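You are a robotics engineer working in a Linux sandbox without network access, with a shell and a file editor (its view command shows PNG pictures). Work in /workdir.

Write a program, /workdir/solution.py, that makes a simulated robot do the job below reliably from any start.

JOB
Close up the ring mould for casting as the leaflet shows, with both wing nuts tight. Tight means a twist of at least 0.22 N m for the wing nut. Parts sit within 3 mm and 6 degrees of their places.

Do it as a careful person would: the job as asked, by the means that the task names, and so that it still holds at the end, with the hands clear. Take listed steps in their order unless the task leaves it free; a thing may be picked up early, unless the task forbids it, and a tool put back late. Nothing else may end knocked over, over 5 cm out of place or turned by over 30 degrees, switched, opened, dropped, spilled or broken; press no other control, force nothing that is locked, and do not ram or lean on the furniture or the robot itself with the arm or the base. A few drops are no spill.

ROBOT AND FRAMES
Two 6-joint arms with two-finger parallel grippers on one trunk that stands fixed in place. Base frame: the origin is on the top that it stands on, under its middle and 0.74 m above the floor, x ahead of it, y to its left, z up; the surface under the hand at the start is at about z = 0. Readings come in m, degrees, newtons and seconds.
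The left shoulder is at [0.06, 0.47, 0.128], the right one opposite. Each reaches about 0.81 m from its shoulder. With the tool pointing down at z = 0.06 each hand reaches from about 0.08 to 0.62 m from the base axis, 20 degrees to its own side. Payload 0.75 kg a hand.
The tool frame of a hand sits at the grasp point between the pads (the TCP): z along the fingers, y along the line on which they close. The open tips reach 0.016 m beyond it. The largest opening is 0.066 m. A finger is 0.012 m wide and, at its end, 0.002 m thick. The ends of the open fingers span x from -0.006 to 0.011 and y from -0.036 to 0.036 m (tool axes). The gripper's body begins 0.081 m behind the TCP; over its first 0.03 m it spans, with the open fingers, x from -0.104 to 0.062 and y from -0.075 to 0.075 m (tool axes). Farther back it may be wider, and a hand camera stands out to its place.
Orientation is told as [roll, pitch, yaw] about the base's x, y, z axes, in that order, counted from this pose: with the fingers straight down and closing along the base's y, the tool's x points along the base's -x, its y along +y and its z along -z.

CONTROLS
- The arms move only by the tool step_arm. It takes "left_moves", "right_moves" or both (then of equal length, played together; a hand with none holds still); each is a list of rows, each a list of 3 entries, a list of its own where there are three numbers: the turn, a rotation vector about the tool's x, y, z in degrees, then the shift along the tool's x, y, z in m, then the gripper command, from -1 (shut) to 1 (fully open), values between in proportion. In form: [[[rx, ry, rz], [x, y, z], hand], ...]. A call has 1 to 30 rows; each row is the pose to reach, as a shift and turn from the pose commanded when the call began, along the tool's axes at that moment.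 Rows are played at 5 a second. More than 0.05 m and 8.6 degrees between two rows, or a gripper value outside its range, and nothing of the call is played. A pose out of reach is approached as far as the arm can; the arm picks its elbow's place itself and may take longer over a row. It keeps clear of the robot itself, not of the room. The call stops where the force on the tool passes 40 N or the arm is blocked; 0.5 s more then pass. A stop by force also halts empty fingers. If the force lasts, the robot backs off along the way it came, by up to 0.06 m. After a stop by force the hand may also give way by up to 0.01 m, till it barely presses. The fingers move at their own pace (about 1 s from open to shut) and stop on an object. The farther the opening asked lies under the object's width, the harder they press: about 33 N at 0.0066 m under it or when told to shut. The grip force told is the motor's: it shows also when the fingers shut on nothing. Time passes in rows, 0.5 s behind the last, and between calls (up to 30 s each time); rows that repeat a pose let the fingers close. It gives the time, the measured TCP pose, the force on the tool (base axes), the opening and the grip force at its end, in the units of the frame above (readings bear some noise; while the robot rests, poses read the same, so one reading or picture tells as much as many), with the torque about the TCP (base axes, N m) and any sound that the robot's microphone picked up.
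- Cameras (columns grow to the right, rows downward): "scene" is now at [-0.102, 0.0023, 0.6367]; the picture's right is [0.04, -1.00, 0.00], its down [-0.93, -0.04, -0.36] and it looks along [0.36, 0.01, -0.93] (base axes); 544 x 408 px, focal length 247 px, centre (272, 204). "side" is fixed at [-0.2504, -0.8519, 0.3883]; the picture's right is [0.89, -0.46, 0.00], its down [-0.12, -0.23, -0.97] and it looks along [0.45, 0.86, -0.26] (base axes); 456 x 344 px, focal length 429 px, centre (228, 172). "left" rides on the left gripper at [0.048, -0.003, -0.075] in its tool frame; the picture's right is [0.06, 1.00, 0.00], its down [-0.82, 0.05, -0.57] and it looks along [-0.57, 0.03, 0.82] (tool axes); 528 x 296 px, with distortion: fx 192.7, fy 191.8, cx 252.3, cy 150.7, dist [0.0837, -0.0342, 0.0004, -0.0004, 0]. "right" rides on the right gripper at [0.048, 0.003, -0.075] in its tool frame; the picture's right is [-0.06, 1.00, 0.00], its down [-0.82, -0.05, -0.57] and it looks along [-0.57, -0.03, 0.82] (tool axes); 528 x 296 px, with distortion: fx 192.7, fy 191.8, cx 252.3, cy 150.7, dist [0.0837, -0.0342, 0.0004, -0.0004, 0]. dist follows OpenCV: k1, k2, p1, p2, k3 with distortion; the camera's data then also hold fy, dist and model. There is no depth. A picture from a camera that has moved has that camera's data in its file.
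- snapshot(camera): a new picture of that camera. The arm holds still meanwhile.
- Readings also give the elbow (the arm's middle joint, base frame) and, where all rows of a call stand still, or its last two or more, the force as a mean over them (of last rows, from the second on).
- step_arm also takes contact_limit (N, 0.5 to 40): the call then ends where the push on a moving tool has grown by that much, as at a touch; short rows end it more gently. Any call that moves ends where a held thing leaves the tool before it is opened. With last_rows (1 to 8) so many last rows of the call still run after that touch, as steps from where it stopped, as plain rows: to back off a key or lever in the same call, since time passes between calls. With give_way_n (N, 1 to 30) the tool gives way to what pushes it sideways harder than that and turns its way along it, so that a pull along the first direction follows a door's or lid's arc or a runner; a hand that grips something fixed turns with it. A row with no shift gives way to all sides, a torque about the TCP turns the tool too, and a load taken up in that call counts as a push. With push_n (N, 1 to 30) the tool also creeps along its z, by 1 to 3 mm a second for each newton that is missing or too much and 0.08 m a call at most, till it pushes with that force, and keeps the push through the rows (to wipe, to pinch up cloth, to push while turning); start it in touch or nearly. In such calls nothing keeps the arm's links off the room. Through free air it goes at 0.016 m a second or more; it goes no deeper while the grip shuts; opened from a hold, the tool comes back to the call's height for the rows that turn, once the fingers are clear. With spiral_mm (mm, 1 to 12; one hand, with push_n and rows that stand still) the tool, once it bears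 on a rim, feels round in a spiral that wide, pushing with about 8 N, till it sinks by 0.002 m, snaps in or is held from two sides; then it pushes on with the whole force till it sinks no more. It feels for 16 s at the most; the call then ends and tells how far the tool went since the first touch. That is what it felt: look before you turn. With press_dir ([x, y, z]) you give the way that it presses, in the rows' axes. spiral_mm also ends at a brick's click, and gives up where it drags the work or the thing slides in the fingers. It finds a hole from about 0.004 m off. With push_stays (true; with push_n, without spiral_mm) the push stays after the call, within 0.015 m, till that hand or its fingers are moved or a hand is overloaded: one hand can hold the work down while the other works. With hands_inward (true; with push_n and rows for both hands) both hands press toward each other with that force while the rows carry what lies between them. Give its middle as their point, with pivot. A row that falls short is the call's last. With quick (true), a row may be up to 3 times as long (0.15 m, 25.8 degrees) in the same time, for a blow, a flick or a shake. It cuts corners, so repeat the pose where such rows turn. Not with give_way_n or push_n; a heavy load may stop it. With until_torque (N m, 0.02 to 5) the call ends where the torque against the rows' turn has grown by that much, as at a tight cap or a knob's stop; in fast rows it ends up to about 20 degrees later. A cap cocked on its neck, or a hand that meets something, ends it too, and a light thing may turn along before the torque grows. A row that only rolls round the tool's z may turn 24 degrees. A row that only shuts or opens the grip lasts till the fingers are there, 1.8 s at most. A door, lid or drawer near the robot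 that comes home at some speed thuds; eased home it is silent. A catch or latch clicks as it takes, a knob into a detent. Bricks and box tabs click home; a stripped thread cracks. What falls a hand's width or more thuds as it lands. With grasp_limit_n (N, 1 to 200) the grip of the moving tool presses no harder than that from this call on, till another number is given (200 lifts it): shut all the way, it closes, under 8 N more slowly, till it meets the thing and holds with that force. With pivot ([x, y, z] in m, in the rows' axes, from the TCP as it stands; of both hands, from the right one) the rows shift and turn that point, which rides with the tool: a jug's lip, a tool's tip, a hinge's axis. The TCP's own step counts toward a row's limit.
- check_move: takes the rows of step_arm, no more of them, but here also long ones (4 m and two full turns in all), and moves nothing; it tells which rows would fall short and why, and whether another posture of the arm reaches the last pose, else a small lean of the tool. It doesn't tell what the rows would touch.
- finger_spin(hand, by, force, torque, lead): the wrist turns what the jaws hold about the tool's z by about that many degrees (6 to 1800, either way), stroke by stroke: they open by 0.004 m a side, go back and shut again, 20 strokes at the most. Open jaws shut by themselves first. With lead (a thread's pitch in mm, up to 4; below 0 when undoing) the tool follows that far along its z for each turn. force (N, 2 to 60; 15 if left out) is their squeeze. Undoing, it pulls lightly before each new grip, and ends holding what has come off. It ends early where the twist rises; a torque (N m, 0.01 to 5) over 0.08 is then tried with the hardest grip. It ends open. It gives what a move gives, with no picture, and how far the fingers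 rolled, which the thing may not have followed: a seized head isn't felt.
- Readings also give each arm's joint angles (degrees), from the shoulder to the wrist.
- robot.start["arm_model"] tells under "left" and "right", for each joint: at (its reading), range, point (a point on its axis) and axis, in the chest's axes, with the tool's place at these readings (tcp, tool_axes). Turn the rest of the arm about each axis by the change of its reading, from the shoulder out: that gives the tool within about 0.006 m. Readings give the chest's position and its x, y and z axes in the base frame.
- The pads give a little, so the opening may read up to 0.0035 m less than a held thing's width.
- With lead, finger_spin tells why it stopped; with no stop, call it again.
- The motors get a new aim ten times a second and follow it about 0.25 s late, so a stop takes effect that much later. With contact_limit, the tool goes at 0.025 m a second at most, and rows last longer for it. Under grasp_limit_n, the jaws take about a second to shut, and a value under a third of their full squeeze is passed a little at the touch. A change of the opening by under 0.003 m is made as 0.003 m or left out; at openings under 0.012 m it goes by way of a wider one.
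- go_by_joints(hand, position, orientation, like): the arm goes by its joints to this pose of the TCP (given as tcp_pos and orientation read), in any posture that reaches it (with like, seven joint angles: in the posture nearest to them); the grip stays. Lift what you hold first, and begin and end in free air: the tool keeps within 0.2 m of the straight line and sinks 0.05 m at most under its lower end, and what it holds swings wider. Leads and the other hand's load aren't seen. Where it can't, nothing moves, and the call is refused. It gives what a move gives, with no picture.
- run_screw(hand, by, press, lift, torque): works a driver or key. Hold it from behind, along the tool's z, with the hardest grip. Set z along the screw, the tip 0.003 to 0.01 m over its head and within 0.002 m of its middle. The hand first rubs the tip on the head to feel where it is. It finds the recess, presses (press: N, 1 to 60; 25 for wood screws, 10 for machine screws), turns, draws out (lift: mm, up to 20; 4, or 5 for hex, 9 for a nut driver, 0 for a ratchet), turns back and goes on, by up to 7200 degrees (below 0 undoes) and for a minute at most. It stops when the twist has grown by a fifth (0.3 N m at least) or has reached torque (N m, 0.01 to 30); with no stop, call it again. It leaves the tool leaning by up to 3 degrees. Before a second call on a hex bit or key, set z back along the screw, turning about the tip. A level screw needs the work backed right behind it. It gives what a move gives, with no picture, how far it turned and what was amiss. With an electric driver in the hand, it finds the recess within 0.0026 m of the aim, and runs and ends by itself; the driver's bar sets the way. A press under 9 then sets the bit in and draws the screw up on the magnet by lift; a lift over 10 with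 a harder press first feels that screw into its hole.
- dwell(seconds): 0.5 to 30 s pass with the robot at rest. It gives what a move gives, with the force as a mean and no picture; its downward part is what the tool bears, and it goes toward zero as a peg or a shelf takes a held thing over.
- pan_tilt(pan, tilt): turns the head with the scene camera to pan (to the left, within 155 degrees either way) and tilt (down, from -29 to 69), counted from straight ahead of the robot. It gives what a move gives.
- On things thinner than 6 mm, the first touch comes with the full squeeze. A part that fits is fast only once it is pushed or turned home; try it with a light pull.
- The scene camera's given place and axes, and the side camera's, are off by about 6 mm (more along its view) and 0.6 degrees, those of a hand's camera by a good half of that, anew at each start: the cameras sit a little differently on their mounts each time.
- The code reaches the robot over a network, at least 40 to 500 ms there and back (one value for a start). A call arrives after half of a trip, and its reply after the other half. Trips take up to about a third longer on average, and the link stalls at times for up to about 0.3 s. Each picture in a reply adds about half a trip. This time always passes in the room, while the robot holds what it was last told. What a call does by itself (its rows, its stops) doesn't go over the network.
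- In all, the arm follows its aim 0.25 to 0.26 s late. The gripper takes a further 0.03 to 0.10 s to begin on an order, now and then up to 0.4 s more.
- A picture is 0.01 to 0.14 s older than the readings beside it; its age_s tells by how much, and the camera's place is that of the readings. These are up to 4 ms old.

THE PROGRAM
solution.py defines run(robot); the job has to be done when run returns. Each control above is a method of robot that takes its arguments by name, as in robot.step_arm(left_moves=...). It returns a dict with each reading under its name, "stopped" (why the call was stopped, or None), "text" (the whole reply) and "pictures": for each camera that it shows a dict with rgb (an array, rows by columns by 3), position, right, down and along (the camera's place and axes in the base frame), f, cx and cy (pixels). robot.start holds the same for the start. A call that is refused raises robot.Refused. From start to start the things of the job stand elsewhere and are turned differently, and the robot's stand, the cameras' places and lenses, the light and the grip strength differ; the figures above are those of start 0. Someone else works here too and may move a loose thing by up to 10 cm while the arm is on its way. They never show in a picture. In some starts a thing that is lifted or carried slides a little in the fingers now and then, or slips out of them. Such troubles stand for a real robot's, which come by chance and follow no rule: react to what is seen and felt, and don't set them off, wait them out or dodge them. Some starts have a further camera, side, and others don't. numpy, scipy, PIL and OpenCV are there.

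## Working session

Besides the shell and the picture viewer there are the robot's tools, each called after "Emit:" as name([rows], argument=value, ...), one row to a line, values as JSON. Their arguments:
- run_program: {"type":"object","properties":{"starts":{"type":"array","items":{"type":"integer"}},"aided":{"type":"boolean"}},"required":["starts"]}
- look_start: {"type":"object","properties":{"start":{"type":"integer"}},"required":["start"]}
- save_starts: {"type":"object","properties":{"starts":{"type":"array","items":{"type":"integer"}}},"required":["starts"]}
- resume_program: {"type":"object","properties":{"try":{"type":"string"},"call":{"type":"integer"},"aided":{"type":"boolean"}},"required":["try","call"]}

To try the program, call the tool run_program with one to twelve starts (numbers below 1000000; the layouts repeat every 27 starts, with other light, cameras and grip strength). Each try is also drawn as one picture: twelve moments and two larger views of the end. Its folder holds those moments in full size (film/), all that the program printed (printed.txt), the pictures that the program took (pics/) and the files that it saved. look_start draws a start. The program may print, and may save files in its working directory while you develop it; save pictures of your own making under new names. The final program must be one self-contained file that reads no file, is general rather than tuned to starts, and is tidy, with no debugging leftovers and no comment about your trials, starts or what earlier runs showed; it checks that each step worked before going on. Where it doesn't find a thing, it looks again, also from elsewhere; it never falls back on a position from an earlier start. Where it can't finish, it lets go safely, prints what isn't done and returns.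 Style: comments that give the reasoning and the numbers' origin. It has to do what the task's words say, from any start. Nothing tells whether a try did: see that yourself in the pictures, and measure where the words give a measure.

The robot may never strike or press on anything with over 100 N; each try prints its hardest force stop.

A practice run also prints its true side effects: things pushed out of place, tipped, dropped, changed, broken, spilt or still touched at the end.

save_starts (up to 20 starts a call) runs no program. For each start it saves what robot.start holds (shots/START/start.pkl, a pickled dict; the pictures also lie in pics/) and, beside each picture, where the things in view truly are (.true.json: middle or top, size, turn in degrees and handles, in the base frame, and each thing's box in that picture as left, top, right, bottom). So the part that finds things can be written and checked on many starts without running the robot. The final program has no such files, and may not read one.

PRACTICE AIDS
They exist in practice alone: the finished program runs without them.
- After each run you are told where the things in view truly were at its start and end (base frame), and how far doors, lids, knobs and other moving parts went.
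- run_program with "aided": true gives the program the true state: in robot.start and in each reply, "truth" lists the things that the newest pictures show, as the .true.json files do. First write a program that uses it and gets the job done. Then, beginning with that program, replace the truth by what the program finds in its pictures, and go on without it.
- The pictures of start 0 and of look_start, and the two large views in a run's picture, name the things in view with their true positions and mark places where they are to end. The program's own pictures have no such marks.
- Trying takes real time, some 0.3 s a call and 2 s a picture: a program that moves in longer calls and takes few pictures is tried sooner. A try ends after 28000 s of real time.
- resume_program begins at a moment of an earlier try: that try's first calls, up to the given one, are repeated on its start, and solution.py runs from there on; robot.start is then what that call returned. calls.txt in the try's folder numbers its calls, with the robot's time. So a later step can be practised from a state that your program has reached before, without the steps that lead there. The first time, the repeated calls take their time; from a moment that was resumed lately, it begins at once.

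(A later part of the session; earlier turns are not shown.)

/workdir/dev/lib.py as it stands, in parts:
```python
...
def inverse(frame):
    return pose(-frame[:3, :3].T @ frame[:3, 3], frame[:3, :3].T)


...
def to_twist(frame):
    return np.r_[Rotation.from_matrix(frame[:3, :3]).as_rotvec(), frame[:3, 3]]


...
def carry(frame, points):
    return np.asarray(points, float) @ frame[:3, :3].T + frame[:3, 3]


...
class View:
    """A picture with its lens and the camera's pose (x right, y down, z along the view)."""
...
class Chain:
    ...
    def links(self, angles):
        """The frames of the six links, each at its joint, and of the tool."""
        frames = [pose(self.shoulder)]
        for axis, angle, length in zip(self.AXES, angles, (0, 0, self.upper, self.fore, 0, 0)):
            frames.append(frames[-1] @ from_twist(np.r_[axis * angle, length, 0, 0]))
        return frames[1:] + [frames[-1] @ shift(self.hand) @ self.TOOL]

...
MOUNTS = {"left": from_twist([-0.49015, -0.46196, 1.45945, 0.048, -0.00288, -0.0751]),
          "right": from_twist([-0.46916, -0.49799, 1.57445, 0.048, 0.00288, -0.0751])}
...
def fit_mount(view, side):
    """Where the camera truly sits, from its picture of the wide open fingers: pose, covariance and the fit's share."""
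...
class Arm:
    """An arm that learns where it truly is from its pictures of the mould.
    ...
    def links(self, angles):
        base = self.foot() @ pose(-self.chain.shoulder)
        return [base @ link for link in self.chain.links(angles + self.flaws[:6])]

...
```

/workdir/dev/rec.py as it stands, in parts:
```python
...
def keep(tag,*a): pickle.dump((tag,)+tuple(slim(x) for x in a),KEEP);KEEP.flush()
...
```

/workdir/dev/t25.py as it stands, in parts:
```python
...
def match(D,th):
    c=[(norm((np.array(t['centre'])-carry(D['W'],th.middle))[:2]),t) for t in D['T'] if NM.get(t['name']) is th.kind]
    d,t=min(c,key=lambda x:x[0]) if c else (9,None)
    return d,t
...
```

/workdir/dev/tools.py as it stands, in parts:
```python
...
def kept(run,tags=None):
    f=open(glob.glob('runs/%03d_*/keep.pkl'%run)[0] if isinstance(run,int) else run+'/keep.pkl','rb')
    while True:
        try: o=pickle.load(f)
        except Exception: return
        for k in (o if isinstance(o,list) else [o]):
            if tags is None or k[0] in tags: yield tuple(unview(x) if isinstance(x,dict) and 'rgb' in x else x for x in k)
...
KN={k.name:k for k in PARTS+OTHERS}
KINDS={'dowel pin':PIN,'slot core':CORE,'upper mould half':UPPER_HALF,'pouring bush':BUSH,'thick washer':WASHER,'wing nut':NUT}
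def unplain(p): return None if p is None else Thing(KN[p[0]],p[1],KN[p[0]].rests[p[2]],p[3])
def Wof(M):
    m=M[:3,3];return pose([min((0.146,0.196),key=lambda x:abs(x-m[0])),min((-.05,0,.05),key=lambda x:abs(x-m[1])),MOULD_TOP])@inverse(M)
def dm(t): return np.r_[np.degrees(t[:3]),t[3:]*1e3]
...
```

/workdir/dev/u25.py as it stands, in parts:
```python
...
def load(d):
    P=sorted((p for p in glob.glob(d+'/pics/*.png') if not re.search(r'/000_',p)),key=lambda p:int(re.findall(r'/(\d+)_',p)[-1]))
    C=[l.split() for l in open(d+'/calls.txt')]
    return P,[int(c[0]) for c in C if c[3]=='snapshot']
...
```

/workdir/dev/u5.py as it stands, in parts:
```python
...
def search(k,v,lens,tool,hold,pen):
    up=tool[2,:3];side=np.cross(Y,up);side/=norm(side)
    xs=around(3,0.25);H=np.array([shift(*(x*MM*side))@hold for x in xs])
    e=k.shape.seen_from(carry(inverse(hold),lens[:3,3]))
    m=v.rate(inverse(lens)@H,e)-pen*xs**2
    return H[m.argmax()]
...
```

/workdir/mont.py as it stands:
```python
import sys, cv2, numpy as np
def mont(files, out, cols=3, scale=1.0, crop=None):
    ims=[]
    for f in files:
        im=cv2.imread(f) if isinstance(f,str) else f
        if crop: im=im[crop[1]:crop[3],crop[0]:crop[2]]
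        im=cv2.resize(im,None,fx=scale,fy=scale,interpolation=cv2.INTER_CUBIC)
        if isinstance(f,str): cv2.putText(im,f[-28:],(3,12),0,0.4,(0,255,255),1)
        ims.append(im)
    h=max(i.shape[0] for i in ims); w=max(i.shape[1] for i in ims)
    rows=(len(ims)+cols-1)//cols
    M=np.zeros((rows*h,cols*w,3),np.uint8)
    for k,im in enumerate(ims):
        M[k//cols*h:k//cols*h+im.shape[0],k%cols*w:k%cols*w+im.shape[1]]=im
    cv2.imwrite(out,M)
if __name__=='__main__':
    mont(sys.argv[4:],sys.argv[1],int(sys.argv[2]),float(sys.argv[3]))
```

```bash
cd /workdir && for d in runs/*/; do if [ -f $d/log.txt ] && grep -q noted $d/log.txt; then echo "$d $(grep -c noted $d/log.txt) truth:$(grep -c 'T\[' $d/log.txt) blocked:$(grep -c '  BLOCKED' $d/log.txt) nothread:$(grep -c 'NO THREAD' $d/log.txt) hitch:$(grep -c HITCH $d/log.txt) $(grep END $d/log.txt)"; fi; done; sed -n 24,60p runs/045_start2724/log.txt | cut -c1-200; sed -n 194,270p runs/045_start2724/log.txt | cut -c1-200
```

```text
runs/036_start26/ 11 truth:49 blocked:3 nothread:0 hitch:11 END t 1767.1 calls 843 real 1600 cpu 406 MB 399
runs/037_start12/ 12 truth:68 blocked:2 nothread:0 hitch:0 END t 1124.8 calls 571 real 1315 cpu 66 MB 394
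runs/037_start13/ 14 truth:72 blocked:0 nothread:0 hitch:5 END t 1206.4 calls 680 real 1500 cpu 122 MB 498
runs/037_start26/ 14 truth:72 blocked:0 nothread:0 hitch:2 END t 1294.3 calls 666 real 1549 cpu 113 MB 432
runs/037_start48/ 13 truth:70 blocked:1 nothread:0 hitch:0 END t 1090.3 calls 591 real 1281 cpu 55 MB 259
runs/037_start58/ 13 truth:69 blocked:0 nothread:0 hitch:0 END t 962.7 calls 581 real 1154 cpu 69 MB 327
runs/037_start61/ 13 truth:74 blocked:5 nothread:0 hitch:0 END t 1051.8 calls 605 real 1335 cpu 134 MB 295
runs/038_start1004/ 18 truth:87 blocked:9 nothread:0 hitch:6 END t 1553.6 calls 806 real 1894 cpu 195 MB 395
runs/038_start1026/ 15 truth:74 blocked:0 nothread:0 hitch:3 END t 1210.5 calls 623 real 1437 cpu 93 MB 359
runs/038_start1027/ 13 truth:70 blocked:1 nothread:0 hitch:1 END t 973.1 calls 593 real 1272 cpu 71 MB 276
runs/038_start1028/ 13 truth:69 blocked:0 nothread:0 hitch:0 END t 992.9 calls 589 real 1265 cpu 67 MB 322
runs/038_start1032/ 13 truth:69 blocked:0 nothread:0 hitch:0 END t 979.0 calls 593 real 1227 cpu 79 MB 368
runs/038_start1037/ 13 truth:89 blocked:25 nothread:0 hitch:11 END t 1398.8 calls 944 real 1644 cpu 78 MB 297
runs/039_start1029/ 12 truth:67 blocked:1 nothread:0 hitch:0 END t 937.9 calls 584 real 1964 cpu 61 MB 367
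runs/039_start1034/ 12 truth:67 blocked:1 nothread:0 hitch:0 END t 1109.8 calls 600 real 2291 cpu 63 MB 398
runs/039_start1037/ 13 truth:69 blocked:0 nothread:0 hitch:0 END t 978.3 calls 580 real 1922 cpu 62 MB 380
runs/039_start1043/ 15 truth:85 blocked:9 nothread:0 hitch:1 END t 1316.5 calls 730 real 2688 cpu 151 MB 371
runs/039_start1046/ 8 truth:41 blocked:0 nothread:0 hitch:9 END t 1139.4 calls 455 real 2166 cpu 295 MB 679
runs/039_start1049/ 13 truth:68 blocked:0 nothread:0 hitch:3 END t 1085.4 calls 591 real 2202 cpu 58 MB 384
runs/040_start1046/ 1 truth:5 blocked:0 nothread:0 hitch:1 END t 510.0 calls 290 real 157 cpu 6 MB 189
runs/041_start1057/ 13 truth:74 blocked:5 nothread:0 hitch:0 END t 996.0 calls 622 real 1992 cpu 63 MB 325
runs/041_start1060/ 1 truth:5 blocked:0 nothread:0 hitch:11 END t 310.9 calls 101 real 664 cpu 224 MB 375
runs/041_start1064/ 14 truth:71 blocked:0 nothread:0 hitch:2 END t 1233.8 calls 612 real 2376 cpu 54 MB 367
runs/041_start1070/ 15 truth:79 blocked:3 nothread:0 hitch:3 END t 1089.6 calls 632 real 2124 cpu 118 MB 364
runs/041_start1073/ 14 truth:72 blocked:0 nothread:0 hitch:1 END t 1167.0 calls 601 real 2228 cpu 112 MB 311
runs/041_start1074/ 14 truth:72 blocked:1 nothread:0 hitch:1 END t 957.3 calls 576 real 1840 cpu 48 MB 263
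runs/042_start1060/ 13 truth:69 blocked:0 nothread:0 hitch:1 END t 1408.8 calls 651 real 2817 cpu 197 MB 353
runs/042_start1080/ 13 truth:71 blocked:2 nothread:0 hitch:1 END t 1327.0 calls 662 real 2777 cpu 114 MB 360
runs/042_start1081/ 13 truth:69 blocked:0 nothread:0 hitch:0 END t 1107.5 calls 589 real 2343 cpu 91 MB 345
runs/042_start1082/ 13 truth:69 blocked:0 nothread:0 hitch:1 END t 1023.1 calls 587 real 2180 cpu 77 MB 317
runs/042_start1083/ 12 truth:66 blocked:0 nothread:0 hitch:0 END t 986.8 calls 576 real 1942 cpu 71 MB 421
runs/042_start1087/ 14 truth:72 blocked:0 nothread:0 hitch:2 END t 1359.8 calls 672 real 2838 cpu 155 MB 398
runs/045_start2709/ 12 truth:66 blocked:0 nothread:0 hitch:0 END t 881.1 calls 552 real 1234 cpu 51 MB 268
runs/045_start2724/ 15 truth:91 blocked:3 nothread:3 hitch:3 END t 1558.6 calls 803 real 2056 cpu 218 MB 323
runs/045_start2725/ 12 truth:66 blocked:0 nothread:0 hitch:1 END t 923.6 calls 552 real 1312 cpu 58 MB 319
PLAN dowel pin left -5.6 lean 0 cost 0.0 open 24 pin(111,58)0.83 -> [231.3   31.75  11.98] 1.7s call 39
  take_in left [0.11 0.06 0.08] 12/12 0.4s []
  again [ 0.03 -0.02  0.01  0.32  0.43 -0.26] sh 0.72 mk -0.00 from plan [ 0.03 -0.02  0.01 -0.5  -0.53 -0.26] T[-0.1  0.5  0.2] tilt 0 yaw -37.0
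  reached [ 0.16  0.05 -0.07  0.17 -0.06 -0.54] [0.9 0.7 1.8]
  noted [-0.25  0.    0.  ] T[0.2 1.4 0.2] tilt 0 yaw -37.0
  picked 0.0086 33.7 hold [ 0.16 -0.05 -0.07  0.4  -0.05 -0.84]
  sight left [ 0.06  0.05  0.09  0.43 -0.4  -0.01] sh 1.00 mk 0.20
  hold [0. 0. 0. 0. 0. 0.] 0.0086 T[0.3 0.7 0.8] tilt 0 yaw -36.0
  tilt [0. 0. 0. 0. 0. 0.] T[0.3 0.7 0.8] tilt 0 yaw -36.0
  lined 3 [-0.19  0.08  1.14]
  lowered [ 0.06 -0.32 -0.65] [ 0.6 -0.7  9.2]
  sight left [ 0.06  0.06  0.07  0.25  0.1  -0.19] sh 1.00 mk 0.19
  seat [-0.15  0.21  0.    0.44 -0.06  0.38] sh 0.61 mk 0.03 T[ 0.  0. -0.] tilt 0 yaw -36.0 t 148.9
CHECKPOINT 67 t 148.9 
PLAN dowel pin right -6.5 lean 0 cost 0.0 open 24 pin(175,92)0.91 -> [ 158.04 -126.59   11.98] 0.8s call 67
  take_in right [0.17 0.09 0.08] 11/11 0.3s ['bush(301,-146)0.67']
  again [-0.01  0.04  0.01 -0.26  2.38 -0.32] sh 0.50 mk 0.05 from plan [-0.01  0.04  0.01 -0.26  2.38 -0.32] T[ 0.5 -2.4  0.3] tilt 0 yaw 7.0
  reached [ 0.17 -0.21 -0.03  0.19  0.28  0.26] [-0.2 -5.6 -0.1]
  noted [ 0.58 -2.17  0.  ] T[0.1 0.8 0.3] tilt 1 yaw 7.0
  picked 0.0086 32.6 hold [ 0.15 -0.01 -0.03 -2.51 -0.05 -1.05]
  sight right [-0.18  0.06  0.02  1.53  1.1  -0.5 ] sh 1.00 mk 0.17
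  hold [0. 0. 0. 0. 0. 0.] 0.0086 T[ 1.9  0.1 -0.5] tilt 0 yaw -98.0
  tilt [0. 0. 0. 0. 0. 0.] T[ 1.9  0.1 -0.5] tilt 0 yaw -98.0
  lined 3 [ 0.32 -0.02  1.51]
  lowered [-1.73 -0.19  0.39] [-1.3 -1.   5.9]
  sight right [-0.09 -0.    0.02  0.84  0.67 -0.23] sh 0.99 mk 0.16
  seat [-0.26  0.27  0.01  0.48  0.47 -0.93] sh 1.00 mk 0.31 T[-0.  0.  0.] tilt 0 yaw -98.0 t 199.4
  take_in right [ 0.18 -0.24  0.17] 10/10 0.9s []
surveyed ['half(381,-415)1.03', 'nut(120,-323)1.02', 'core(261,-8)0.99', 'bush(300,-147)0.94', 'wash(120,-147)0.91', 'core(286,82)0.90', 'wash(13,-96)0.88', 'core(211,-256)0.86', 'core(120,278)0.76', 
CHECKPOINT 100 t 202.2 
PLAN slot core right -5.5 lean 0 cost 0.0 open 30 core(211,-256)0.86 -> [222.51 -12.29  11.98] 0.1s call 100
  take_in right [ 0.21 -0.25  0.08] 9/10 0.8s []
  again [ 0.11  0.07  0.77 -0.24  0.25 -0.47] sh 0.86 mk 0.39 from plan [ 0.11  0.07 -0.39 -0.77 -0.8  -0.47] T[0.2 1.2 0.9] tilt 0 yaw -44.0
  reached [-0.13  0.06 -0.03 -0.45 -0.23 -0.42] [-0.3  0.7  3. ]
  noted [-1.45  1.38  0.  ] T[3.3 0.4 0.9] tilt 0 yaw -44.0
  picked 0.0154 33.6 hold [ 0.14  0.04  0.06 -1.53 -0.04 -0.81]
  sight right [ 0.07 -0.07  0.07  0.09 -0.97 -0.39] sh 1.00 mk 0.12
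  seat [-0.09  0.12  0.    1.04  0.91 -0.99] sh 1.00 mk 0.59 T[ 0.   0.  -0.5] tilt 0 yaw 7.0 t 627.7
CHECKPOINT 381 t 627.7 
PLAN wing nut right -5.4 lean 0 cost 0.0 open 30 nut(229,-322)0.71 -> [ 195.04 -126.42   47.98] 0.1s call 381
  take_in right [ 0.23 -0.32  0.06] 2/2 0.2s []
  again [ 0.01 -0.01 -0.32  0.05 -0.15 -0.07] sh 0.86 mk 0.50 from plan [ 0.01 -0.01  0.08  1.99 -1.04 -0.07] T[1.5 0.2 0.5] tilt 0 yaw 80.0
  reached [-0.05  0.05  0.04 -0.67  0.38  0.74] [ 0.5 -0.2  2.9]
  noted [0.8  1.27 0.  ] T[ 1.3 -1.4  0.5] tilt 0 yaw 80.0
  picked 0.0154 32.6 hold [-0.   -0.27  0.04 -1.94 -0.   -0.19]
  sight right [ 0.04  0.1  -0.    0.55 -0.59 -0.29] sh 0.99 mk 0.34
  hold [0. 0. 0. 0. 0. 0.] 0.0154 T[ 2.4 -0.6  0.3] tilt 1 yaw 177.0
  tilt [0. 0. 0. 0. 0. 0.] T[ 2.4 -0.6  0.3] tilt 1 yaw 177.0
  lined 3 [-0.3  -0.7   1.66]
  lowered [ 0.1  -0.23 -0.14] [-1.3 -2.5 12.3]
  hold [0. 0. 0. 0. 0. 0.] 0.0154 T[0.3 0.5 0.8] tilt 0 yaw -3.0
  thread [ 3.19 -2.06  0.02] [0.2 0.9 7.4] 0.0154 90.05358808747827
  sight right [-0.15 -0.03  0.08 -0.89 -0.41 -0.61] sh 0.98 mk 0.24
  seat [ 0.02 -0.08  1.76 -0.1  -0.15  0.2 ] sh 0.21 mk -0.19 T[ 54.  -64.  -50.5] tilt 90 yaw -29.0 t 663.1
  sight right [-0.3   0.02 -0.05  0.13 -0.62 -0.34] sh 0.79 mk 0.24
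  seat [-0.1  -0.14 -2.74 -0.98  0.43 -0.71] sh 0.12 mk -0.13 T[ 54.  -64.  -50.5] tilt 90 yaw -29.0 t 665.4
  sight right [ 0.03 -0.02  0.02  0.65  0.19  0.12] sh 0.76 mk 0.46
  seat [ 0.02 -0.   -4.23  0.24 -0.09 -0.41] sh 0.14 mk -0.13 T[ 54.  -64.  -50.5] tilt 90 yaw -29.0 t 672.5
HITCH in fit : the wing nut doesn't show in its seat t 672.5 call 412
  take_in right [ 0.3  -0.18  0.17] 2/2 0.3s []
surveyed ['nutL(248,-192)0.84', 'nut(122,-327)0.80']
CHECKPOINT 414 t 676.4 
PLAN wing nut right -13.1 lean 33 cost 3.2 open 30 nut(122,-327)0.80 -> [  80. -160.    0.] STOPOVER 50.5s call 414
  take_in right [ 0.11 -0.29  0.05] 2/2 0.2s []
  again [-0.   -0.03 -0.31 -0.41  0.76  0.14] sh 0.90 mk 0.50 from plan [-0.   -0.03  0.14 -1.66  3.45  0.14] T[-0.4  0.9  0.3] tilt 0 yaw 126.0
  reached [-0.05 -0.   -0.03  0.16  2.25  1.82] [-2.2  5.2 14.3]
  noted [-0.47  1.95 -0.  ] T[ 1.1 -1.3  0.3] tilt 0 yaw 126.0
  picked 0.0154 32.9 hold [-0.12  0.26  0.07 -1.21  0.01  1.23]
  hold [0. 0. 0. 0. 0. 0.] 0.0154 T[ 2.7 -1.   0.5] tilt 0 yaw -150.0
  lined 3 [-0.06 -0.04  1.96]
  lowered [-0.31  0.24 -0.02] [-3.4 -2.6 10.7]
  set down
CHECKPOINT 435 t 736.4 
PLAN wing nut right -5.4 lean 0 cost 0.0 open 30 nut(80,-160)1.00 -> [ 195.04 -126.42   47.98] 0.0s call 435
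  take_in right [ 0.08 -0.16  0.06] 2/2 0.2s []
  again [ 0.    0.01 -0.16 -0.22  0.13 -0.04] sh 0.90 mk 0.39 from plan [ 0.    0.01  0.23  2.88  0.14 -0.04] T[-0.7 -1.1  0.5] tilt 0 yaw -150.0
  reached [ 0.15  0.07  0.02  0.15 -0.08 -0.36] [-0.1  0.7  1.6]
  noted [-2.73 -0.36 -0.  ] T[ 2.8 -0.6  0.5] tilt 0 yaw -150.0
  picked 0.0154 32.8 hold [ 0.15  0.04 -0.28 -3.07 -0.01 -0.7 ]
  sight right [ 0.05  0.04 -0.01  0.56 -0.62  0.17] sh 0.99 mk 0.32
  hold [0. 0. 0. 0. 0. 0.] 0.0154 T[ 2.7 -0.5  0.3] tilt 0 yaw 178.0
  tilt [0. 0. 0. 0. 0. 0.] T[ 2.7 -0.5  0.3] tilt 0 yaw 178.0
  lined 11 [0.28 0.4  2.01]
  lowered [ 0.15 -0.04  0.12] [ 0.1  0.6 13. ]
  hold [0. 0. 0. 0. 0. 0.] 0.0154 T[ 0.4  0.  -0.1] tilt 1 yaw -2.0
  NO THREAD [ 5.64 -0.93  5.56] [-0.7  0.2 -2.6] 0.0154 88.97245411273425
  sight right [ 0.09  0.11 -0.02  0.53 -0.43 -0.15] sh 0.94 mk 0.32
  tilt [0. 0. 0. 0. 0. 0.] T[ 2.5 -1.   0.4] tilt 0 yaw 177.0
  lined 3 [-0.03 -0.7   1.2 ]
  lowered [ 0.32 -0.31  0.12] [-1.2 -2.7 13.3]
  hold [0. 0. 0. 0. 0. 0.] 0.0154 T[ 0.6 -0.4  0.2] tilt 1 yaw -2.0
  NO THREAD [ 5.36 -1.5   6.26] [ 1.4  0.8 -3. ] 0.0154 88.66138601122867
  sight right [ 0.1   0.    0.    0.48 -0.18 -0.02] sh 1.00 mk 0.32
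  tilt [0. 0. 0. 0. 0. 0.] T[ 2.7 -1.3  0.2] tilt 1 yaw 178.0
  lined 7 [-0.52  0.56  0.97]
  lowered [-0.32 -0.16 -0.04] [-1.4 -1.7  7.8]
  hold [0. 0. 0. 0. 0. 0.] 0.0154 T[0.8 0.3 0.4] tilt 0 yaw -2.0
  NO THREAD [ 4.85 -0.38  6.09] [ 1.   1.  -3.2] 0.0154 88.73675396024838
  sight right [ 0.08  0.03 -0.01  0.5  -0.26 -0.17] sh 0.95 mk 0.33
  tilt [0. 0. 0. 0. 0. 0.] T[ 2.3 -0.9  0.8] tilt 1 yaw 177.0
  lined 3 [-0.59  0.03  2.03]
  lowered [-0.48  0.39 -0.38] [-0.3 -0.6  8.2]
  hold [0. 0. 0. 0. 0. 0.] 0.0154 T[ 1.4 -0.2  0.3] tilt 0 yaw -1.0
  thread [-0.16  0.26 -0.84] [1.5 1.3 1.7] 0.0154 89.1634064505515
  sight right [-0.22  0.05  0.02 -0.55 -0.19 -0.57] sh 0.91 mk 0.24
  seat [-0.28 -0.32  0.63 -1.6   1.02 -1.08] sh 0.72 mk 0.18 T[ 0.   0.  -0.5] tilt 0 yaw -1.0 t 970.0
CHECKPOINT 539 t 970.0 
PLAN wing nut right -16.1 lean 90 cost 9.0 open 53 nutL(248,-192)0.84 -> [  69.5 -160.     8. ] STOPOVER 40.5s call 539
  take_in right [ 0.25 -0.19  0.06] 1/1 0.3s []
  again [-0.01 -0.    4.97 -8.64  1.96  0.02] sh 0.35 mk -0.07 from plan [-0.02 -0.01 -2.87 -0.13  0.95 -0.13] T[0.9 0.9 0.1] tilt 90 yaw -29.0
  reached [-0.2   0.02  0.01 -0.55 -0.79  0.27] [-0.3 -1.7  6.6]
HITCH in pick : the fingers missed the wing nut t 1018.4 call 550
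  take_in right [ 0.3  -0.24  0.17] 0/1 0.2s []
  take_in right [ 0.36 -0.24  0.17] 0/1 0.2s []
```

```bash
cd /workdir && cat dev/tools.py | head -80; cat dev/edit.py; grep -l "note_hold\|slid_holds" dev/*.py | head -20
```

```text
import os,sys,pickle,glob;os.chdir('/workdir');sys.path[:0]=['/workdir','/workdir/dev']
from lib import *
from mont import mont
np.set_printoptions(precision=2,suppress=True,linewidth=170)
def show(v,items,box=None,size=400,gamma=0.7,text=None):
    if box is None:
        uv=np.vstack([i[0] for i in items]);c=(uv.min(0)+uv.max(0))/2;r=max((uv.max(0)-uv.min(0)).max()/2+8,16);box=(c[0]-r,c[1]-r,2*r,2*r)
    if box=='all': box=(0,0,v.width,v.height)
    S=size/box[2];im=(255*(v.rgb[...,::-1]/255.)**gamma).astype(np.uint8)
    im=cv2.warpAffine(im,np.array([[S,0,-S*box[0]],[0,S,-S*box[1]]],float),(size,int(round(box[3]*S))),flags=cv2.INTER_CUBIC)
    for uv,col in items:
        for u in (uv-box[:2])*S:
            if np.all(abs(u)<3000): cv2.circle(im,(int(u[0]*8),int(u[1]*8)),9,col,-1,cv2.LINE_AA,3)
    if text: cv2.putText(im,str(text),(3,14),0,0.45,(0,255,255),1)
    return im
def over(v,shape,frame,col=(0,0,255),camera=None):
    camera=v.camera if camera is None else camera
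    e=shape.seen_from(carry(inverse(frame),camera[:3,3]));return v.project(carry(inverse(camera)@frame,e[:,:3])),col
def unview(d):
    b=d['blind'];b=b if b.ndim==2 else np.unpackbits(b)[:d['height']*d['width']].reshape(d['height'],d['width'])
    v=View.__new__(View);v.__dict__.update(d|{'rgb':d['rgb'].astype(np.float32),'blind':b.astype(np.float32),'_evidence':{}});return v
def kept(run,tags=None):
    f=open(glob.glob('runs/%03d_*/keep.pkl'%run)[0] if isinstance(run,int) else run+'/keep.pkl','rb')
    while True:
        try: o=pickle.load(f)
        except Exception: return
        for k in (o if isinstance(o,list) else [o]):
            if tags is None or k[0] in tags: yield tuple(unview(x) if isinstance(x,dict) and 'rgb' in x else x for x in k)
def crop(v,p,r=45,size=300,gamma=0.7,items=(),text=None):
    c=v.pixels(np.array(p,float));return show(v,list(items),(c[0]-r,c[1]-r,2*r,2*r),size,gamma,text)
KN={k.name:k for k in PARTS+OTHERS}
KINDS={'dowel pin':PIN,'slot core':CORE,'upper mould half':UPPER_HALF,'pouring bush':BUSH,'thick washer':WASHER,'wing nut':NUT}
def unplain(p): return None if p is None else Thing(KN[p[0]],p[1],KN[p[0]].rests[p[2]],p[3])
def Wof(M):
    m=M[:3,3];return pose([min((0.146,0.196),key=lambda x:abs(x-m[0])),min((-.05,0,.05),key=lambda x:abs(x-m[1])),MOULD_TOP])@inverse(M)
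def dm(t): return np.r_[np.degrees(t[:3]),t[3:]*1e3]
def upright(T,M):
    "true upright things on the table, in the run's frame"
    out=[]
    for t in T:
        k=KINDS.get(t['name'])
        if k and t['tilt']<3 and t['foot_top_z'][0]<0.002: out.append(Thing(k,inverse(Wof(M))@shift(*t['centre'][:2])@turn(Z,t['yaw']-(90 if k in(CORE,UPPER_HALF) else 0))))
    return out
def sub(f,a,b):
    s=open('/workdir/src/'+f).read(); assert s.count(a)==1,(f,a,s.count(a)); open('/workdir/src/'+f,'w').write(s.replace(a,b))
def between(f,a,b,new):
    s=open('/workdir/src/'+f).read(); assert s.count(a)==1,(f,a,s.count(a)); i=s.index(a); j=s.index(b,i); open('/workdir/src/'+f,'w').write(s[:i]+new+s[j:])
dev/hooks.py
dev/lib.py
```

```bash
cd /workdir && cat > dev/w1.py <<'E'
from tools import *
import re
rows=[]
for d in sorted(glob.glob('runs/0[34]*')):
    if not os.path.exists(d+'/log.txt') or not os.path.exists(d+'/keep.pkl') or 'noted' not in open(d+'/log.txt').read(): continue
    L=open(d+'/log.txt').read().split('\n')
    H=list(kept(d,['held']))
    i=-1;cur=None
    for l in L:
        if l.startswith('PLAN'):
            m=re.match(r'PLAN (.*) (left|right) .* lean (\d+)',l);cur=m and dict(kind=m[1],side=m[2],lean=int(m[3]),stop='STOPOVER' in l,first=True)
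        elif l.startswith('  noted') and cur: cur['c']=np.array(re.search(r'\[(.*?)\]',l)[1].split(),float)
        elif l.startswith('  picked') and cur: cur['h']=np.array(re.search(r'\[(.*?)\]',l)[1].split(),float)
        elif l.startswith('  hold'):
            i+=1
            if cur and cur['first'] and not cur['stop'] and 'h' in cur and i<len(H):
                cur['first']=False
                _,view,lens,held,b,tool,T,M,_=H[i]
                t=unplain(held);c=carry(Wof(M)@tool@b,Z*t.kind.height/2)
                TT=[x for x in T or [] if KINDS.get(x['name']) is t.kind]
                if not TT: continue
                x=min(TT,key=lambda x:norm(np.array(x['centre'])-c));e=np.array(x['centre'])-c
                way=np.cross(tool[:3,1],Z);way/=norm(way)
                sx=np.sign(way@tool[:3,0])
                ex,ey=e@way*sx*1e3,e@tool[:3,1]*1e3
                n=norm(cur['c']);cx=min((n,-n),key=lambda v:abs(cur['h'][3]-v))
                rows.append((d,cur['kind'],cur['side'],cur['lean'],cx,cur['h'][3],ex,ey,e[2]*1e3,i))
pickle.dump(rows,open('dev/w1.pkl','wb'))
for k in KN:
    R=np.array([r[4:9] for r in rows if r[1]==k and abs(r[8])<3])
    if len(R):
        c,h,ex,ey,ez=R.T
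        print(k,len(R),'c mean %.2f sd %.2f | ex mean %.2f sd %.2f | without: mean %.2f sd %.2f | ey %.2f sd %.2f | slope %.2f'%(c.mean(),c.std(),ex.mean(),ex.std(),(ex+c).mean(),(ex+c).std(),ey.mean(),ey.std(),np.polyfit(c,ex,1)[0]))
        print('   rms at gain',[(g,round(float(np.sqrt(np.mean((ex+(1-g)*c)**2))),2)) for g in (0,.25,.5,.75,1)])
for r in rows:
    if abs(r[6])>1.5 or abs(r[4])>1.5: print(r[0],r[1:4],np.round(r[4:9],1))
E
time python3 dev/w1.py
```

```text
upper half 36 c mean -0.15 sd 0.53 | ex mean 0.15 sd 0.58 | without: mean 0.01 sd 0.70 | ey -0.14 sd 0.85 | slope -0.20
   rms at gain [(0, 0.7), (0.25, 0.64), (0.5, 0.59), (0.75, 0.58), (1, 0.6)]
slot core 126 c mean -0.16 sd 0.58 | ex mean 0.44 sd 0.59 | without: mean 0.28 sd 0.75 | ey -0.03 sd 0.53 | slope -0.17
   rms at gain [(0, 0.8), (0.25, 0.74), (0.5, 0.71), (0.75, 0.71), (1, 0.74)]
pouring bush 32 c mean -0.17 sd 0.55 | ex mean -0.02 sd 1.04 | without: mean -0.19 sd 1.26 | ey -0.06 sd 0.55 | slope 0.34
   rms at gain [(0, 1.28), (0.25, 1.2), (0.5, 1.13), (0.75, 1.07), (1, 1.04)]
wing nut 61 c mean -0.06 sd 0.62 | ex mean 0.08 sd 0.87 | without: mean 0.02 sd 0.83 | ey 0.02 sd 0.68 | slope -0.58
   rms at gain [(0, 0.83), (0.25, 0.8), (0.5, 0.79), (0.75, 0.82), (1, 0.87)]
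washer 68 c mean -0.11 sd 0.55 | ex mean 0.31 sd 0.77 | without: mean 0.21 sd 0.83 | ey 0.01 sd 0.66 | slope -0.34
   rms at gain [(0, 0.85), (0.25, 0.81), (0.5, 0.79), (0.75, 0.8), (1, 0.83)]
dowel pin 63 c mean -0.24 sd 0.67 | ex mean 0.24 sd 0.72 | without: mean 0.00 sd 1.02 | ey 0.05 sd 0.54 | slope 0.07
   rms at gain [(0, 1.02), (0.25, 0.91), (0.5, 0.83), (0.75, 0.77), (1, 0.76)]
runs/037_start26 ('slot core', 'left', 0) [ 0.  -1.   1.8  0.3  0.6]
runs/037_start61 ('dowel pin', 'right', 48) [-4.  -3.  -2.1  0.6  0.4]
runs/037_start61 ('pouring bush', 'left', 0) [ 0.   0.1 -2.9  0.7 -0.5]
runs/038_start1004 ('slot core', 'left', 40) [ 1.8  0.8  0.4  0.4 -2.6]
runs/038_start1004 ('washer', 'right', 0) [-1.  -0.1  2.1  1.   1.2]
runs/038_start1004 ('washer', 'right', 0) [0.  0.7 2.4 0.  0.3]
runs/038_start1004 ('wing nut', 'right', 0) [-0.3 -0.9  1.7  0.   0.3]
runs/038_start1026 ('slot core', 'left', 0) [-0.5 -0.2  1.7 -0.3  1. ]
runs/038_start1037 ('dowel pin', 'left', 0) [-0.5 -1.7  1.6  0.3  0.4]
runs/038_start1037 ('washer', 'left', 0) [-2.2 -9.2  1.4 -0.1  0.6]
runs/041_start1057 ('dowel pin', 'left', 0) [-0.5 -0.1  1.9  0.1  1. ]
runs/041_start1057 ('pouring bush', 'right', 55) [-1.5 -3.2 -2.9 -1.1  1.5]
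runs/041_start1070 ('upper half', 'right', 0) [-2.2 -2.1  0.6  0.9  0.3]
runs/041_start1070 ('wing nut', 'right', 0) [-1.7 -2.1  0.7  1.1 -0.2]
runs/042_start1060 ('dowel pin', 'right', 48) [-0.8 -0.3  1.9 -0.2 13.1]
runs/042_start1060 ('pouring bush', 'left', 0) [ 0.2  0.6 -2.3 -0.5 -1.3]
runs/042_start1081 ('slot core', 'left', 0) [-0.8 -0.8  1.8  0.8  1.3]
runs/045_start2724 ('dowel pin', 'right', 0) [-2.2 -2.5  1.9 -0.1 -0.5]
runs/045_start2724 ('slot core', 'right', 0) [-2.  -1.5  0.8 -0.7  1.1]
runs/045_start2724 ('slot core', 'right', 15) [-3.3 -3.7  0.6  0.2 -0.2]
runs/045_start2724 ('upper half', 'right', 0) [-1.5 -1.9  1.  -0.9  0.2]
runs/045_start2724 ('washer', 'right', 0) [-1.2 -0.8  2.6  0.1  0.4]
runs/045_start2724 ('wing nut', 'right', 0) [-1.5 -1.9  2.4 -0.4  0.3]
runs/045_start2724 ('wing nut', 'right', 0) [-2.8 -3.1  2.7 -0.7  0.3]
runs/045_start2724 ('wing nut', 'right', 0) [-0.5 -0.4  2.6  0.5  1. ]
real	0m3.426s
user	0m1.905s
sys	0m1.157s
```

```bash
cd /workdir && cat > dev/w2.py <<'E'
from tools import *
class R: pass
def arm_of(start,side):
    r=R();r.start=start;return Arm(r,side)
for d in sorted(glob.glob('runs/0[34]*')):
    if not glob.glob(d+'/cp/*.pkl') or int(d[5:8])<37: continue
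    f=max(glob.glob(d+'/cp/*.pkl'),key=lambda p:int(os.path.basename(p)[:-4]))
    S=pickle.load(open(f,'rb'))
    if 'pictures' not in S['start']: continue
    for a in S['arms']:
        side=a['side'];arm=arm_of(S['start'],side);m,cov,share=fit_mount(View(S['start']['pictures'][side]),side)
        arm.__dict__.update(a);M=S['mould']
        def res(): return np.array([dm(to_twist(inverse(M)@arm.links(an)[-1]@arm.lens@seen)) for an,seen,w in arm.sightings])
        def chi(): return np.mean([(lambda t:t@w@t)(to_twist(inverse(M)@arm.links(an)[-1]@arm.lens@seen)) for an,seen,w in arm.sightings])
        r0=res();c0=chi();lens0=arm.lens
        print(d[5:],side[0],'n',len(r0),'share %.2f'%share,'mount',dm(to_twist(inverse(MOUNTS[side])@m)),'fl',dm(arm.flaws[12:])[3:],'sd',np.sqrt(np.diag(cov))[3:]*1e3,'rms',np.sqrt((r0**2).mean(0))[3:],'chi %.1f'%c0)
E
python3 dev/w2.py 2>&1 | cut -c1-210
```

```text
037_start12 r n 21 share 1.00 mount [-0.24  0.06 -0.24 -1.27 -3.11 -6.76] fl [-0.01 -0.05 -0.09] sd [0.32 0.15 0.16] rms [0.21 0.25 0.31] chi 1.6
037_start12 l n 16 share 0.98 mount [ 0.11 -0.06  0.34  1.03 -0.09  2.47] fl [-0.06 -0.04  0.02] sd [0.26 0.12 0.14] rms [0.22 0.25 0.25] chi 1.5
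037_start13 r n 12 share 0.97 mount [ 0.19 -0.01  0.15 -0.56  1.76 -0.51] fl [-0.18 -0.2  -0.06] sd [0.27 0.12 0.14] rms [0.23 0.5  0.4 ] chi 1.7
037_start13 l n 23 share 0.99 mount [-0.04  0.1  -0.31  3.28  0.98 -6.59] fl [0.17 0.08 0.05] sd [0.31 0.15 0.16] rms [0.16 0.28 0.33] chi 1.7
037_start26 r n 9 share 0.98 mount [-0.06  0.05  0.01 -1.29  2.48 -2.05] fl [-0.04 -0.06  0.02] sd [0.28 0.12 0.14] rms [0.22 0.28 0.37] chi 2.8
037_start26 l n 26 share 0.98 mount [-0.59  0.29  0.1  -0.16  1.02 -2.34] fl [ 0.05 -0.08 -0.  ] sd [0.28 0.12 0.14] rms [0.14 0.29 0.33] chi 1.7
037_start48 r n 9 share 0.98 mount [-0.11 -0.07  0.29 -0.08 -3.61  9.92] fl [ 0.06 -0.09 -0.02] sd [0.23 0.11 0.13] rms [0.17 0.46 0.33] chi 1.8
037_start48 l n 26 share 0.98 mount [ 0.31  0.07 -0.03 -0.77  1.65 -5.74] fl [ 0.17 -0.02  0.09] sd [0.3  0.14 0.16] rms [0.26 0.2  0.26] chi 1.8
037_start58 r n 18 share 0.99 mount [-0.12 -0.21  0.14 -0.28  2.15 -2.74] fl [ 0.01 -0.08 -0.01] sd [0.28 0.13 0.14] rms [0.22 0.31 0.37] chi 2.3
037_start58 l n 17 share 0.93 mount [-0.31 -0.02  0.09  3.4  -3.25 -8.07] fl [ 0.21  0.08 -0.06] sd [0.33 0.16 0.17] rms [0.16 0.25 0.24] chi 1.0
037_start61 r n 22 share 0.97 mount [-0.19 -0.15  0.01  1.32  4.09  0.47] fl [ 0.09 -0.14  0.03] sd [0.26 0.11 0.13] rms [0.3  0.32 0.34] chi 2.6
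037_start61 l n 18 share 0.98 mount [-0.48  0.59  0.14  0.67  3.84 -0.35] fl [-0.03  0.15  0.06] sd [0.27 0.12 0.14] rms [0.3  0.29 0.37] chi 3.0
038_start1004 r n 22 share 0.97 mount [ 0.05  0.19 -0.05  1.01  4.47  5.28] fl [-0.02 -0.27 -0.07] sd [0.24 0.1  0.13] rms [0.15 0.39 0.34] chi 1.5
038_start1004 l n 23 share 0.94 mount [-0.07  0.1   0.07 -3.83 -3.38  1.04] fl [-0.05  0.12  0.13] sd [0.27 0.12 0.15] rms [0.14 0.16 0.32] chi 1.4
038_start1026 r n 9 share 0.98 mount [ 0.25  0.03  0.28  1.17  1.09 -8.1 ] fl [-0.03 -0.01 -0.07] sd [0.32 0.15 0.16] rms [0.19 0.4  0.39] chi 1.9
038_start1026 l n 26 share 0.95 mount [-0.09  0.06  0.06  0.27 -1.42 -3.42] fl [ 0.21 -0.15 -0.02] sd [0.3  0.14 0.15] rms [0.15 0.43 0.33] chi 2.5
038_start1027 r n 12 share 0.98 mount [-0.06 -0.39  0.29  1.62 -0.14  2.07] fl [ 0.11  0.   -0.01] sd [0.25 0.11 0.13] rms [0.2  0.49 0.44] chi 3.3
038_start1027 l n 24 share 0.99 mount [-0.08 -0.18 -0.74 -0.94  0.65  0.54] fl [ 0.21 -0.06  0.07] sd [0.27 0.12 0.14] rms [0.15 0.32 0.33] chi 2.2
038_start1028 r n 12 share 0.96 mount [-0.01 -0.21 -0.13 -2.8   3.06 -1.27] fl [ 0.06 -0.15 -0.05] sd [0.28 0.12 0.14] rms [0.18 0.33 0.31] chi 1.1
038_start1028 l n 23 share 0.94 mount [ 0.24  0.56  0.37 -2.99  2.27 -5.01] fl [-0.11  0.    0.03] sd [0.3  0.14 0.16] rms [0.15 0.26 0.3 ] chi 1.5
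038_start1032 r n 16 share 0.95 mount [ 0.   -0.05  0.3   0.92 -0.58  2.51] fl [-0.11  0.01  0.03] sd [0.25 0.11 0.13] rms [0.29 0.27 0.38] chi 2.9
038_start1032 l n 19 share 0.98 mount [-0.14  0.13 -0.42 -1.06 -2.56  4.79] fl [-0.2   0.02  0.02] sd [0.25 0.12 0.14] rms [0.19 0.19 0.28] chi 1.5
038_start1037 r n 12 share 0.98 mount [-0.36  0.25  0.01 -1.01  2.66  4.8 ] fl [ 0.04 -0.04 -0.03] sd [0.24 0.11 0.13] rms [0.12 0.3  0.32] chi 1.6
038_start1037 l n 35 share 0.96 mount [-0.03 -0.39  0.09  3.13 -3.43  6.15] fl [0.03 0.02 0.06] sd [0.25 0.13 0.14] rms [0.12 0.21 0.29] chi 1.2
039_start1029 r n 18 share 0.98 mount [ 0.17  0.04  0.14  3.73  1.42 -0.5 ] fl [ 0.12 -0.19 -0.04] sd [0.28 0.12 0.14] rms [0.22 0.37 0.37] chi 2.0
039_start1029 l n 18 share 0.99 mount [-0.08 -0.05 -0.01  3.22  1.26  4.59] fl [0.11 0.01 0.04] sd [0.25 0.12 0.13] rms [0.16 0.23 0.26] chi 1.5
039_start1034 r n 17 share 0.98 mount [-0.02 -0.13  0.09  0.91  2.66 -0.23] fl [ 0.   -0.15 -0.09] sd [0.27 0.12 0.14] rms [0.21 0.48 0.37] chi 2.2
039_start1034 l n 19 share 0.96 mount [-0.04  0.18 -0.13 -0.75 -1.68  2.09] fl [ 0.08  0.   -0.04] sd [0.26 0.12 0.14] rms [0.15 0.43 0.37] chi 2.6
039_start1037 r n 16 share 0.98 mount [-0.36  0.25  0.01 -1.01  2.66  4.8 ] fl [-0.13 -0.03  0.04] sd [0.24 0.11 0.13] rms [0.19 0.36 0.39] chi 2.0
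039_start1037 l n 19 share 0.96 mount [-0.03 -0.39  0.09  3.13 -3.43  6.15] fl [-0.01  0.01  0.02] sd [0.25 0.13 0.14] rms [0.16 0.27 0.26] chi 1.5
039_start1043 r n 9 share 0.99 mount [ 0.03 -0.04  0.18  0.1  -2.84 -5.79] fl [-0.1   0.01  0.01] sd [0.31 0.14 0.15] rms [0.2  0.37 0.39] chi 1.9
039_start1043 l n 35 share 0.99 mount [ 0.11  0.46 -0.04  0.84  0.69 -0.03] fl [-0.07  0.02  0.04] sd [0.27 0.12 0.14] rms [0.18 0.18 0.31] chi 1.6
039_start1046 r n 7 share 1.00 mount [ 0.05  0.25 -0.32  2.85 -0.9   2.64] fl [-0.16 -0.01  0.02] sd [0.26 0.12 0.13] rms [0.17 0.29 0.27] chi 1.3
039_start1046 l n 14 share 0.98 mount [-0.3  -0.01 -0.17 -1.3   1.09  1.06] fl [ 0.02 -0.02 -0.  ] sd [0.26 0.11 0.13] rms [0.13 0.25 0.21] chi 0.8
039_start1049 r n 17 share 0.99 mount [ 0.41 -0.09 -0.17 -2.29  3.   -4.09] fl [-0.09 -0.1  -0.04] sd [0.29 0.13 0.14] rms [0.17 0.32 0.37] chi 1.9
039_start1049 l n 18 share 0.99 mount [-0.22  0.31  0.17  0.74 -1.45  1.  ] fl [ 0.03  0.06 -0.01] sd [0.26 0.12 0.14] rms [0.17 0.21 0.26] chi 1.4
040_start1046 r n 7 share 1.00 mount [ 0.05  0.25 -0.32  2.85 -0.9   2.64] fl [-0.16 -0.01  0.02] sd [0.26 0.12 0.13] rms [0.17 0.29 0.27] chi 1.3
040_start1046 l n 14 share 0.98 mount [-0.3  -0.01 -0.17 -1.3   1.09  1.06] fl [ 0.02 -0.02 -0.  ] sd [0.26 0.11 0.13] rms [0.13 0.25 0.21] chi 0.8
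041_start1057 r n 21 share 0.98 mount [-0.19  0.   -0.09  2.95  4.44 -0.71] fl [-0.01 -0.2   0.01] sd [0.26 0.12 0.14] rms [0.21 0.3  0.35] chi 2.9
041_start1057 l n 19 share 0.97 mount [ 0.15  0.04 -0.36  0.01 -3.56 -3.01] fl [-0.21 -0.11  0.04] sd [0.3  0.14 0.15] rms [0.23 0.33 0.3 ] chi 2.0
041_start1060 r n 4 share 0.97 mount [ 0.37 -0.07 -0.01 -0.93 -1.95 -4.45] fl [-0.11 -0.2  -0.05] sd [0.31 0.15 0.16] rms [0.11 0.63 0.42] chi 0.8
041_start1060 l n 6 share 0.92 mount [ 0.08  0.19  0.04  3.4   3.32 -2.36] fl [0.04 0.01 0.  ] sd [0.28 0.13 0.15] rms [0.1  0.24 0.16] chi 0.6
041_start1064 r n 16 share 0.99 mount [ 0.38 -0.16  0.2  -0.51 -3.8   3.59] fl [0.08 0.01 0.03] sd [0.25 0.11 0.13] rms [0.19 0.35 0.39] chi 1.8
041_start1064 l n 19 share 0.98 mount [-0.41  0.43 -0.22  2.61 -0.71  2.61] fl [-0.02  0.06 -0.04] sd [0.27 0.12 0.14] rms [0.17 0.16 0.24] chi 1.3
041_start1070 r n 7 share 0.96 mount [-0.32 -0.19  0.07 -2.64  4.39 -1.8 ] fl [-0.28 -0.68 -0.06] sd [0.28 0.12 0.14] rms [0.55 0.74 0.53] chi 12.6
041_start1070 l n 31 share 0.94 mount [-0.19 -0.02  0.26 -0.54 -1.39  3.74] fl [ 0.08 -0.01  0.08] sd [0.26 0.12 0.14] rms [0.26 0.33 0.37] chi 2.7
041_start1073 r n 15 share 0.99 mount [-0.17 -0.34  0.01  0.58  0.31  6.68] fl [ 0.03 -0.08 -0.  ] sd [0.23 0.11 0.12] rms [0.21 0.35 0.37] chi 2.0
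041_start1073 l n 20 share 1.00 mount [ 0.11  0.16  0.45  1.47 -3.5   1.61] fl [-0.    0.05 -0.06] sd [0.27 0.12 0.14] rms [0.18 0.27 0.24] chi 1.3
041_start1074 r n 9 share 0.98 mount [-0.06  0.13  0.15 -2.32 -2.42  2.84] fl [0.01 0.06 0.02] sd [0.25 0.11 0.13] rms [0.27 0.35 0.34] chi 2.3
041_start1074 l n 27 share 0.98 mount [-0.12 -0.04 -0.16  1.22  0.44 -5.49] fl [ 0.08 -0.02  0.01] sd [0.3  0.14 0.15] rms [0.12 0.16 0.33] chi 1.4
042_start1060 r n 16 share 0.97 mount [ 0.37 -0.07 -0.01 -0.93 -1.95 -4.45] fl [ 0.12 -0.35  0.04] sd [0.31 0.15 0.16] rms [0.19 0.39 0.33] chi 2.0
042_start1060 l n 19 share 0.92 mount [ 0.08  0.19  0.04  3.4   3.32 -2.36] fl [0.21 0.08 0.05] sd [0.28 0.13 0.15] rms [0.24 0.27 0.3 ] chi 2.4
042_start1080 r n 9 share 0.99 mount [-0.1  -0.05 -0.15 -2.27  1.49  6.22] fl [-0.03  0.11  0.05] sd [0.23 0.1  0.12] rms [0.36 0.24 0.42] chi 3.9
042_start1080 l n 28 share 0.90 mount [ 0.06  0.15 -0.12  3.44  4.07 -2.32] fl [ 0.15 -0.09  0.1 ] sd [0.28 0.13 0.15] rms [0.35 0.36 0.31] chi 3.4
042_start1081 r n 12 share 0.97 mount [ 0.08 -0.08  0.32 -0.75 -1.36  2.24] fl [ 0.05 -0.04  0.  ] sd [0.26 0.11 0.13] rms [0.14 0.4  0.38] chi 1.5
042_start1081 l n 23 share 0.97 mount [-0.    0.17 -0.09 -2.06  0.78  5.56] fl [-0.07 -0.1   0.01] sd [0.25 0.11 0.14] rms [0.21 0.32 0.34] chi 1.9
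042_start1082 r n 12 share 0.98 mount [ 0.38  0.29  0.28  2.68  4.09 -0.74] fl [-0.09  0.05  0.01] sd [0.26 0.12 0.13] rms [0.26 0.26 0.44] chi 2.6
042_start1082 l n 23 share 0.99 mount [-0.29 -0.04 -0.33  2.28  2.69 -4.04] fl [ 0.01 -0.15 -0.04] sd [0.29 0.13 0.15] rms [0.21 0.3  0.27] chi 2.1
042_start1083 r n 17 share 0.96 mount [-0.01 -0.2   0.17  1.48 -0.85  3.35] fl [ 0.04 -0.16 -0.06] sd [0.26 0.11 0.13] rms [0.12 0.44 0.41] chi 1.7
042_start1083 l n 18 share 0.99 mount [0.23 0.29 0.06 2.08 2.86 7.03] fl [ 0.1  -0.01 -0.01] sd [0.24 0.11 0.13] rms [0.16 0.29 0.27] chi 1.5
042_start1087 r n 18 share 0.98 mount [-0.24  0.32  0.1   0.14  2.13 -7.47] fl [-0.07 -0.08 -0.01] sd [0.31 0.14 0.16] rms [0.19 0.32 0.38] chi 1.8
042_start1087 l n 17 share 0.96 mount [-0.24  0.13 -0.07  1.4   4.06 -0.4 ] fl [0.18 0.01 0.05] sd [0.27 0.12 0.14] rms [0.19 0.26 0.31] chi 1.8
045_start2709 r n 12 share 0.96 mount [-0.21 -0.15 -0.06 -1.75  0.6  -1.08] fl [-0.18 -0.2  -0.02] sd [0.28 0.12 0.14] rms [0.19 0.4  0.34] chi 1.7
045_start2709 l n 23 share 0.98 mount [ 0.2  -0.03 -0.01  1.43  1.    0.27] fl [ 0.02 -0.   -0.02] sd [0.27 0.12 0.14] rms [0.16 0.42 0.31] chi 2.2
045_start2724 r n 35 share 0.98 mount [-0.17  0.2  -0.06 -0.7   4.29  6.33] fl [-0.15 -0.71  0.19] sd [0.23 0.1  0.12] rms [0.5  0.38 0.38] chi 7.1
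045_start2724 l n 10 share 0.95 mount [-0.23  0.23 -0.18 -3.24  2.99 -0.03] fl [-0.19 -0.03  0.01] sd [0.27 0.12 0.14] rms [0.11 0.42 0.23] chi 0.8
045_start2725 r n 14 share 1.00 mount [-0.36  0.15 -0.17  2.02 -2.53 -0.96] fl [ 0.02 -0.01  0.03] sd [0.28 0.12 0.14] rms [0.21 0.37 0.4 ] chi 4.0
045_start2725 l n 21 share 0.98 mount [ 0.03 -0.12  0.23 -5.95  0.48  2.15] fl [ 0.07 -0.16 -0.  ] sd [0.26 0.12 0.14] rms [0.22 0.41 0.36] chi 2.5
```

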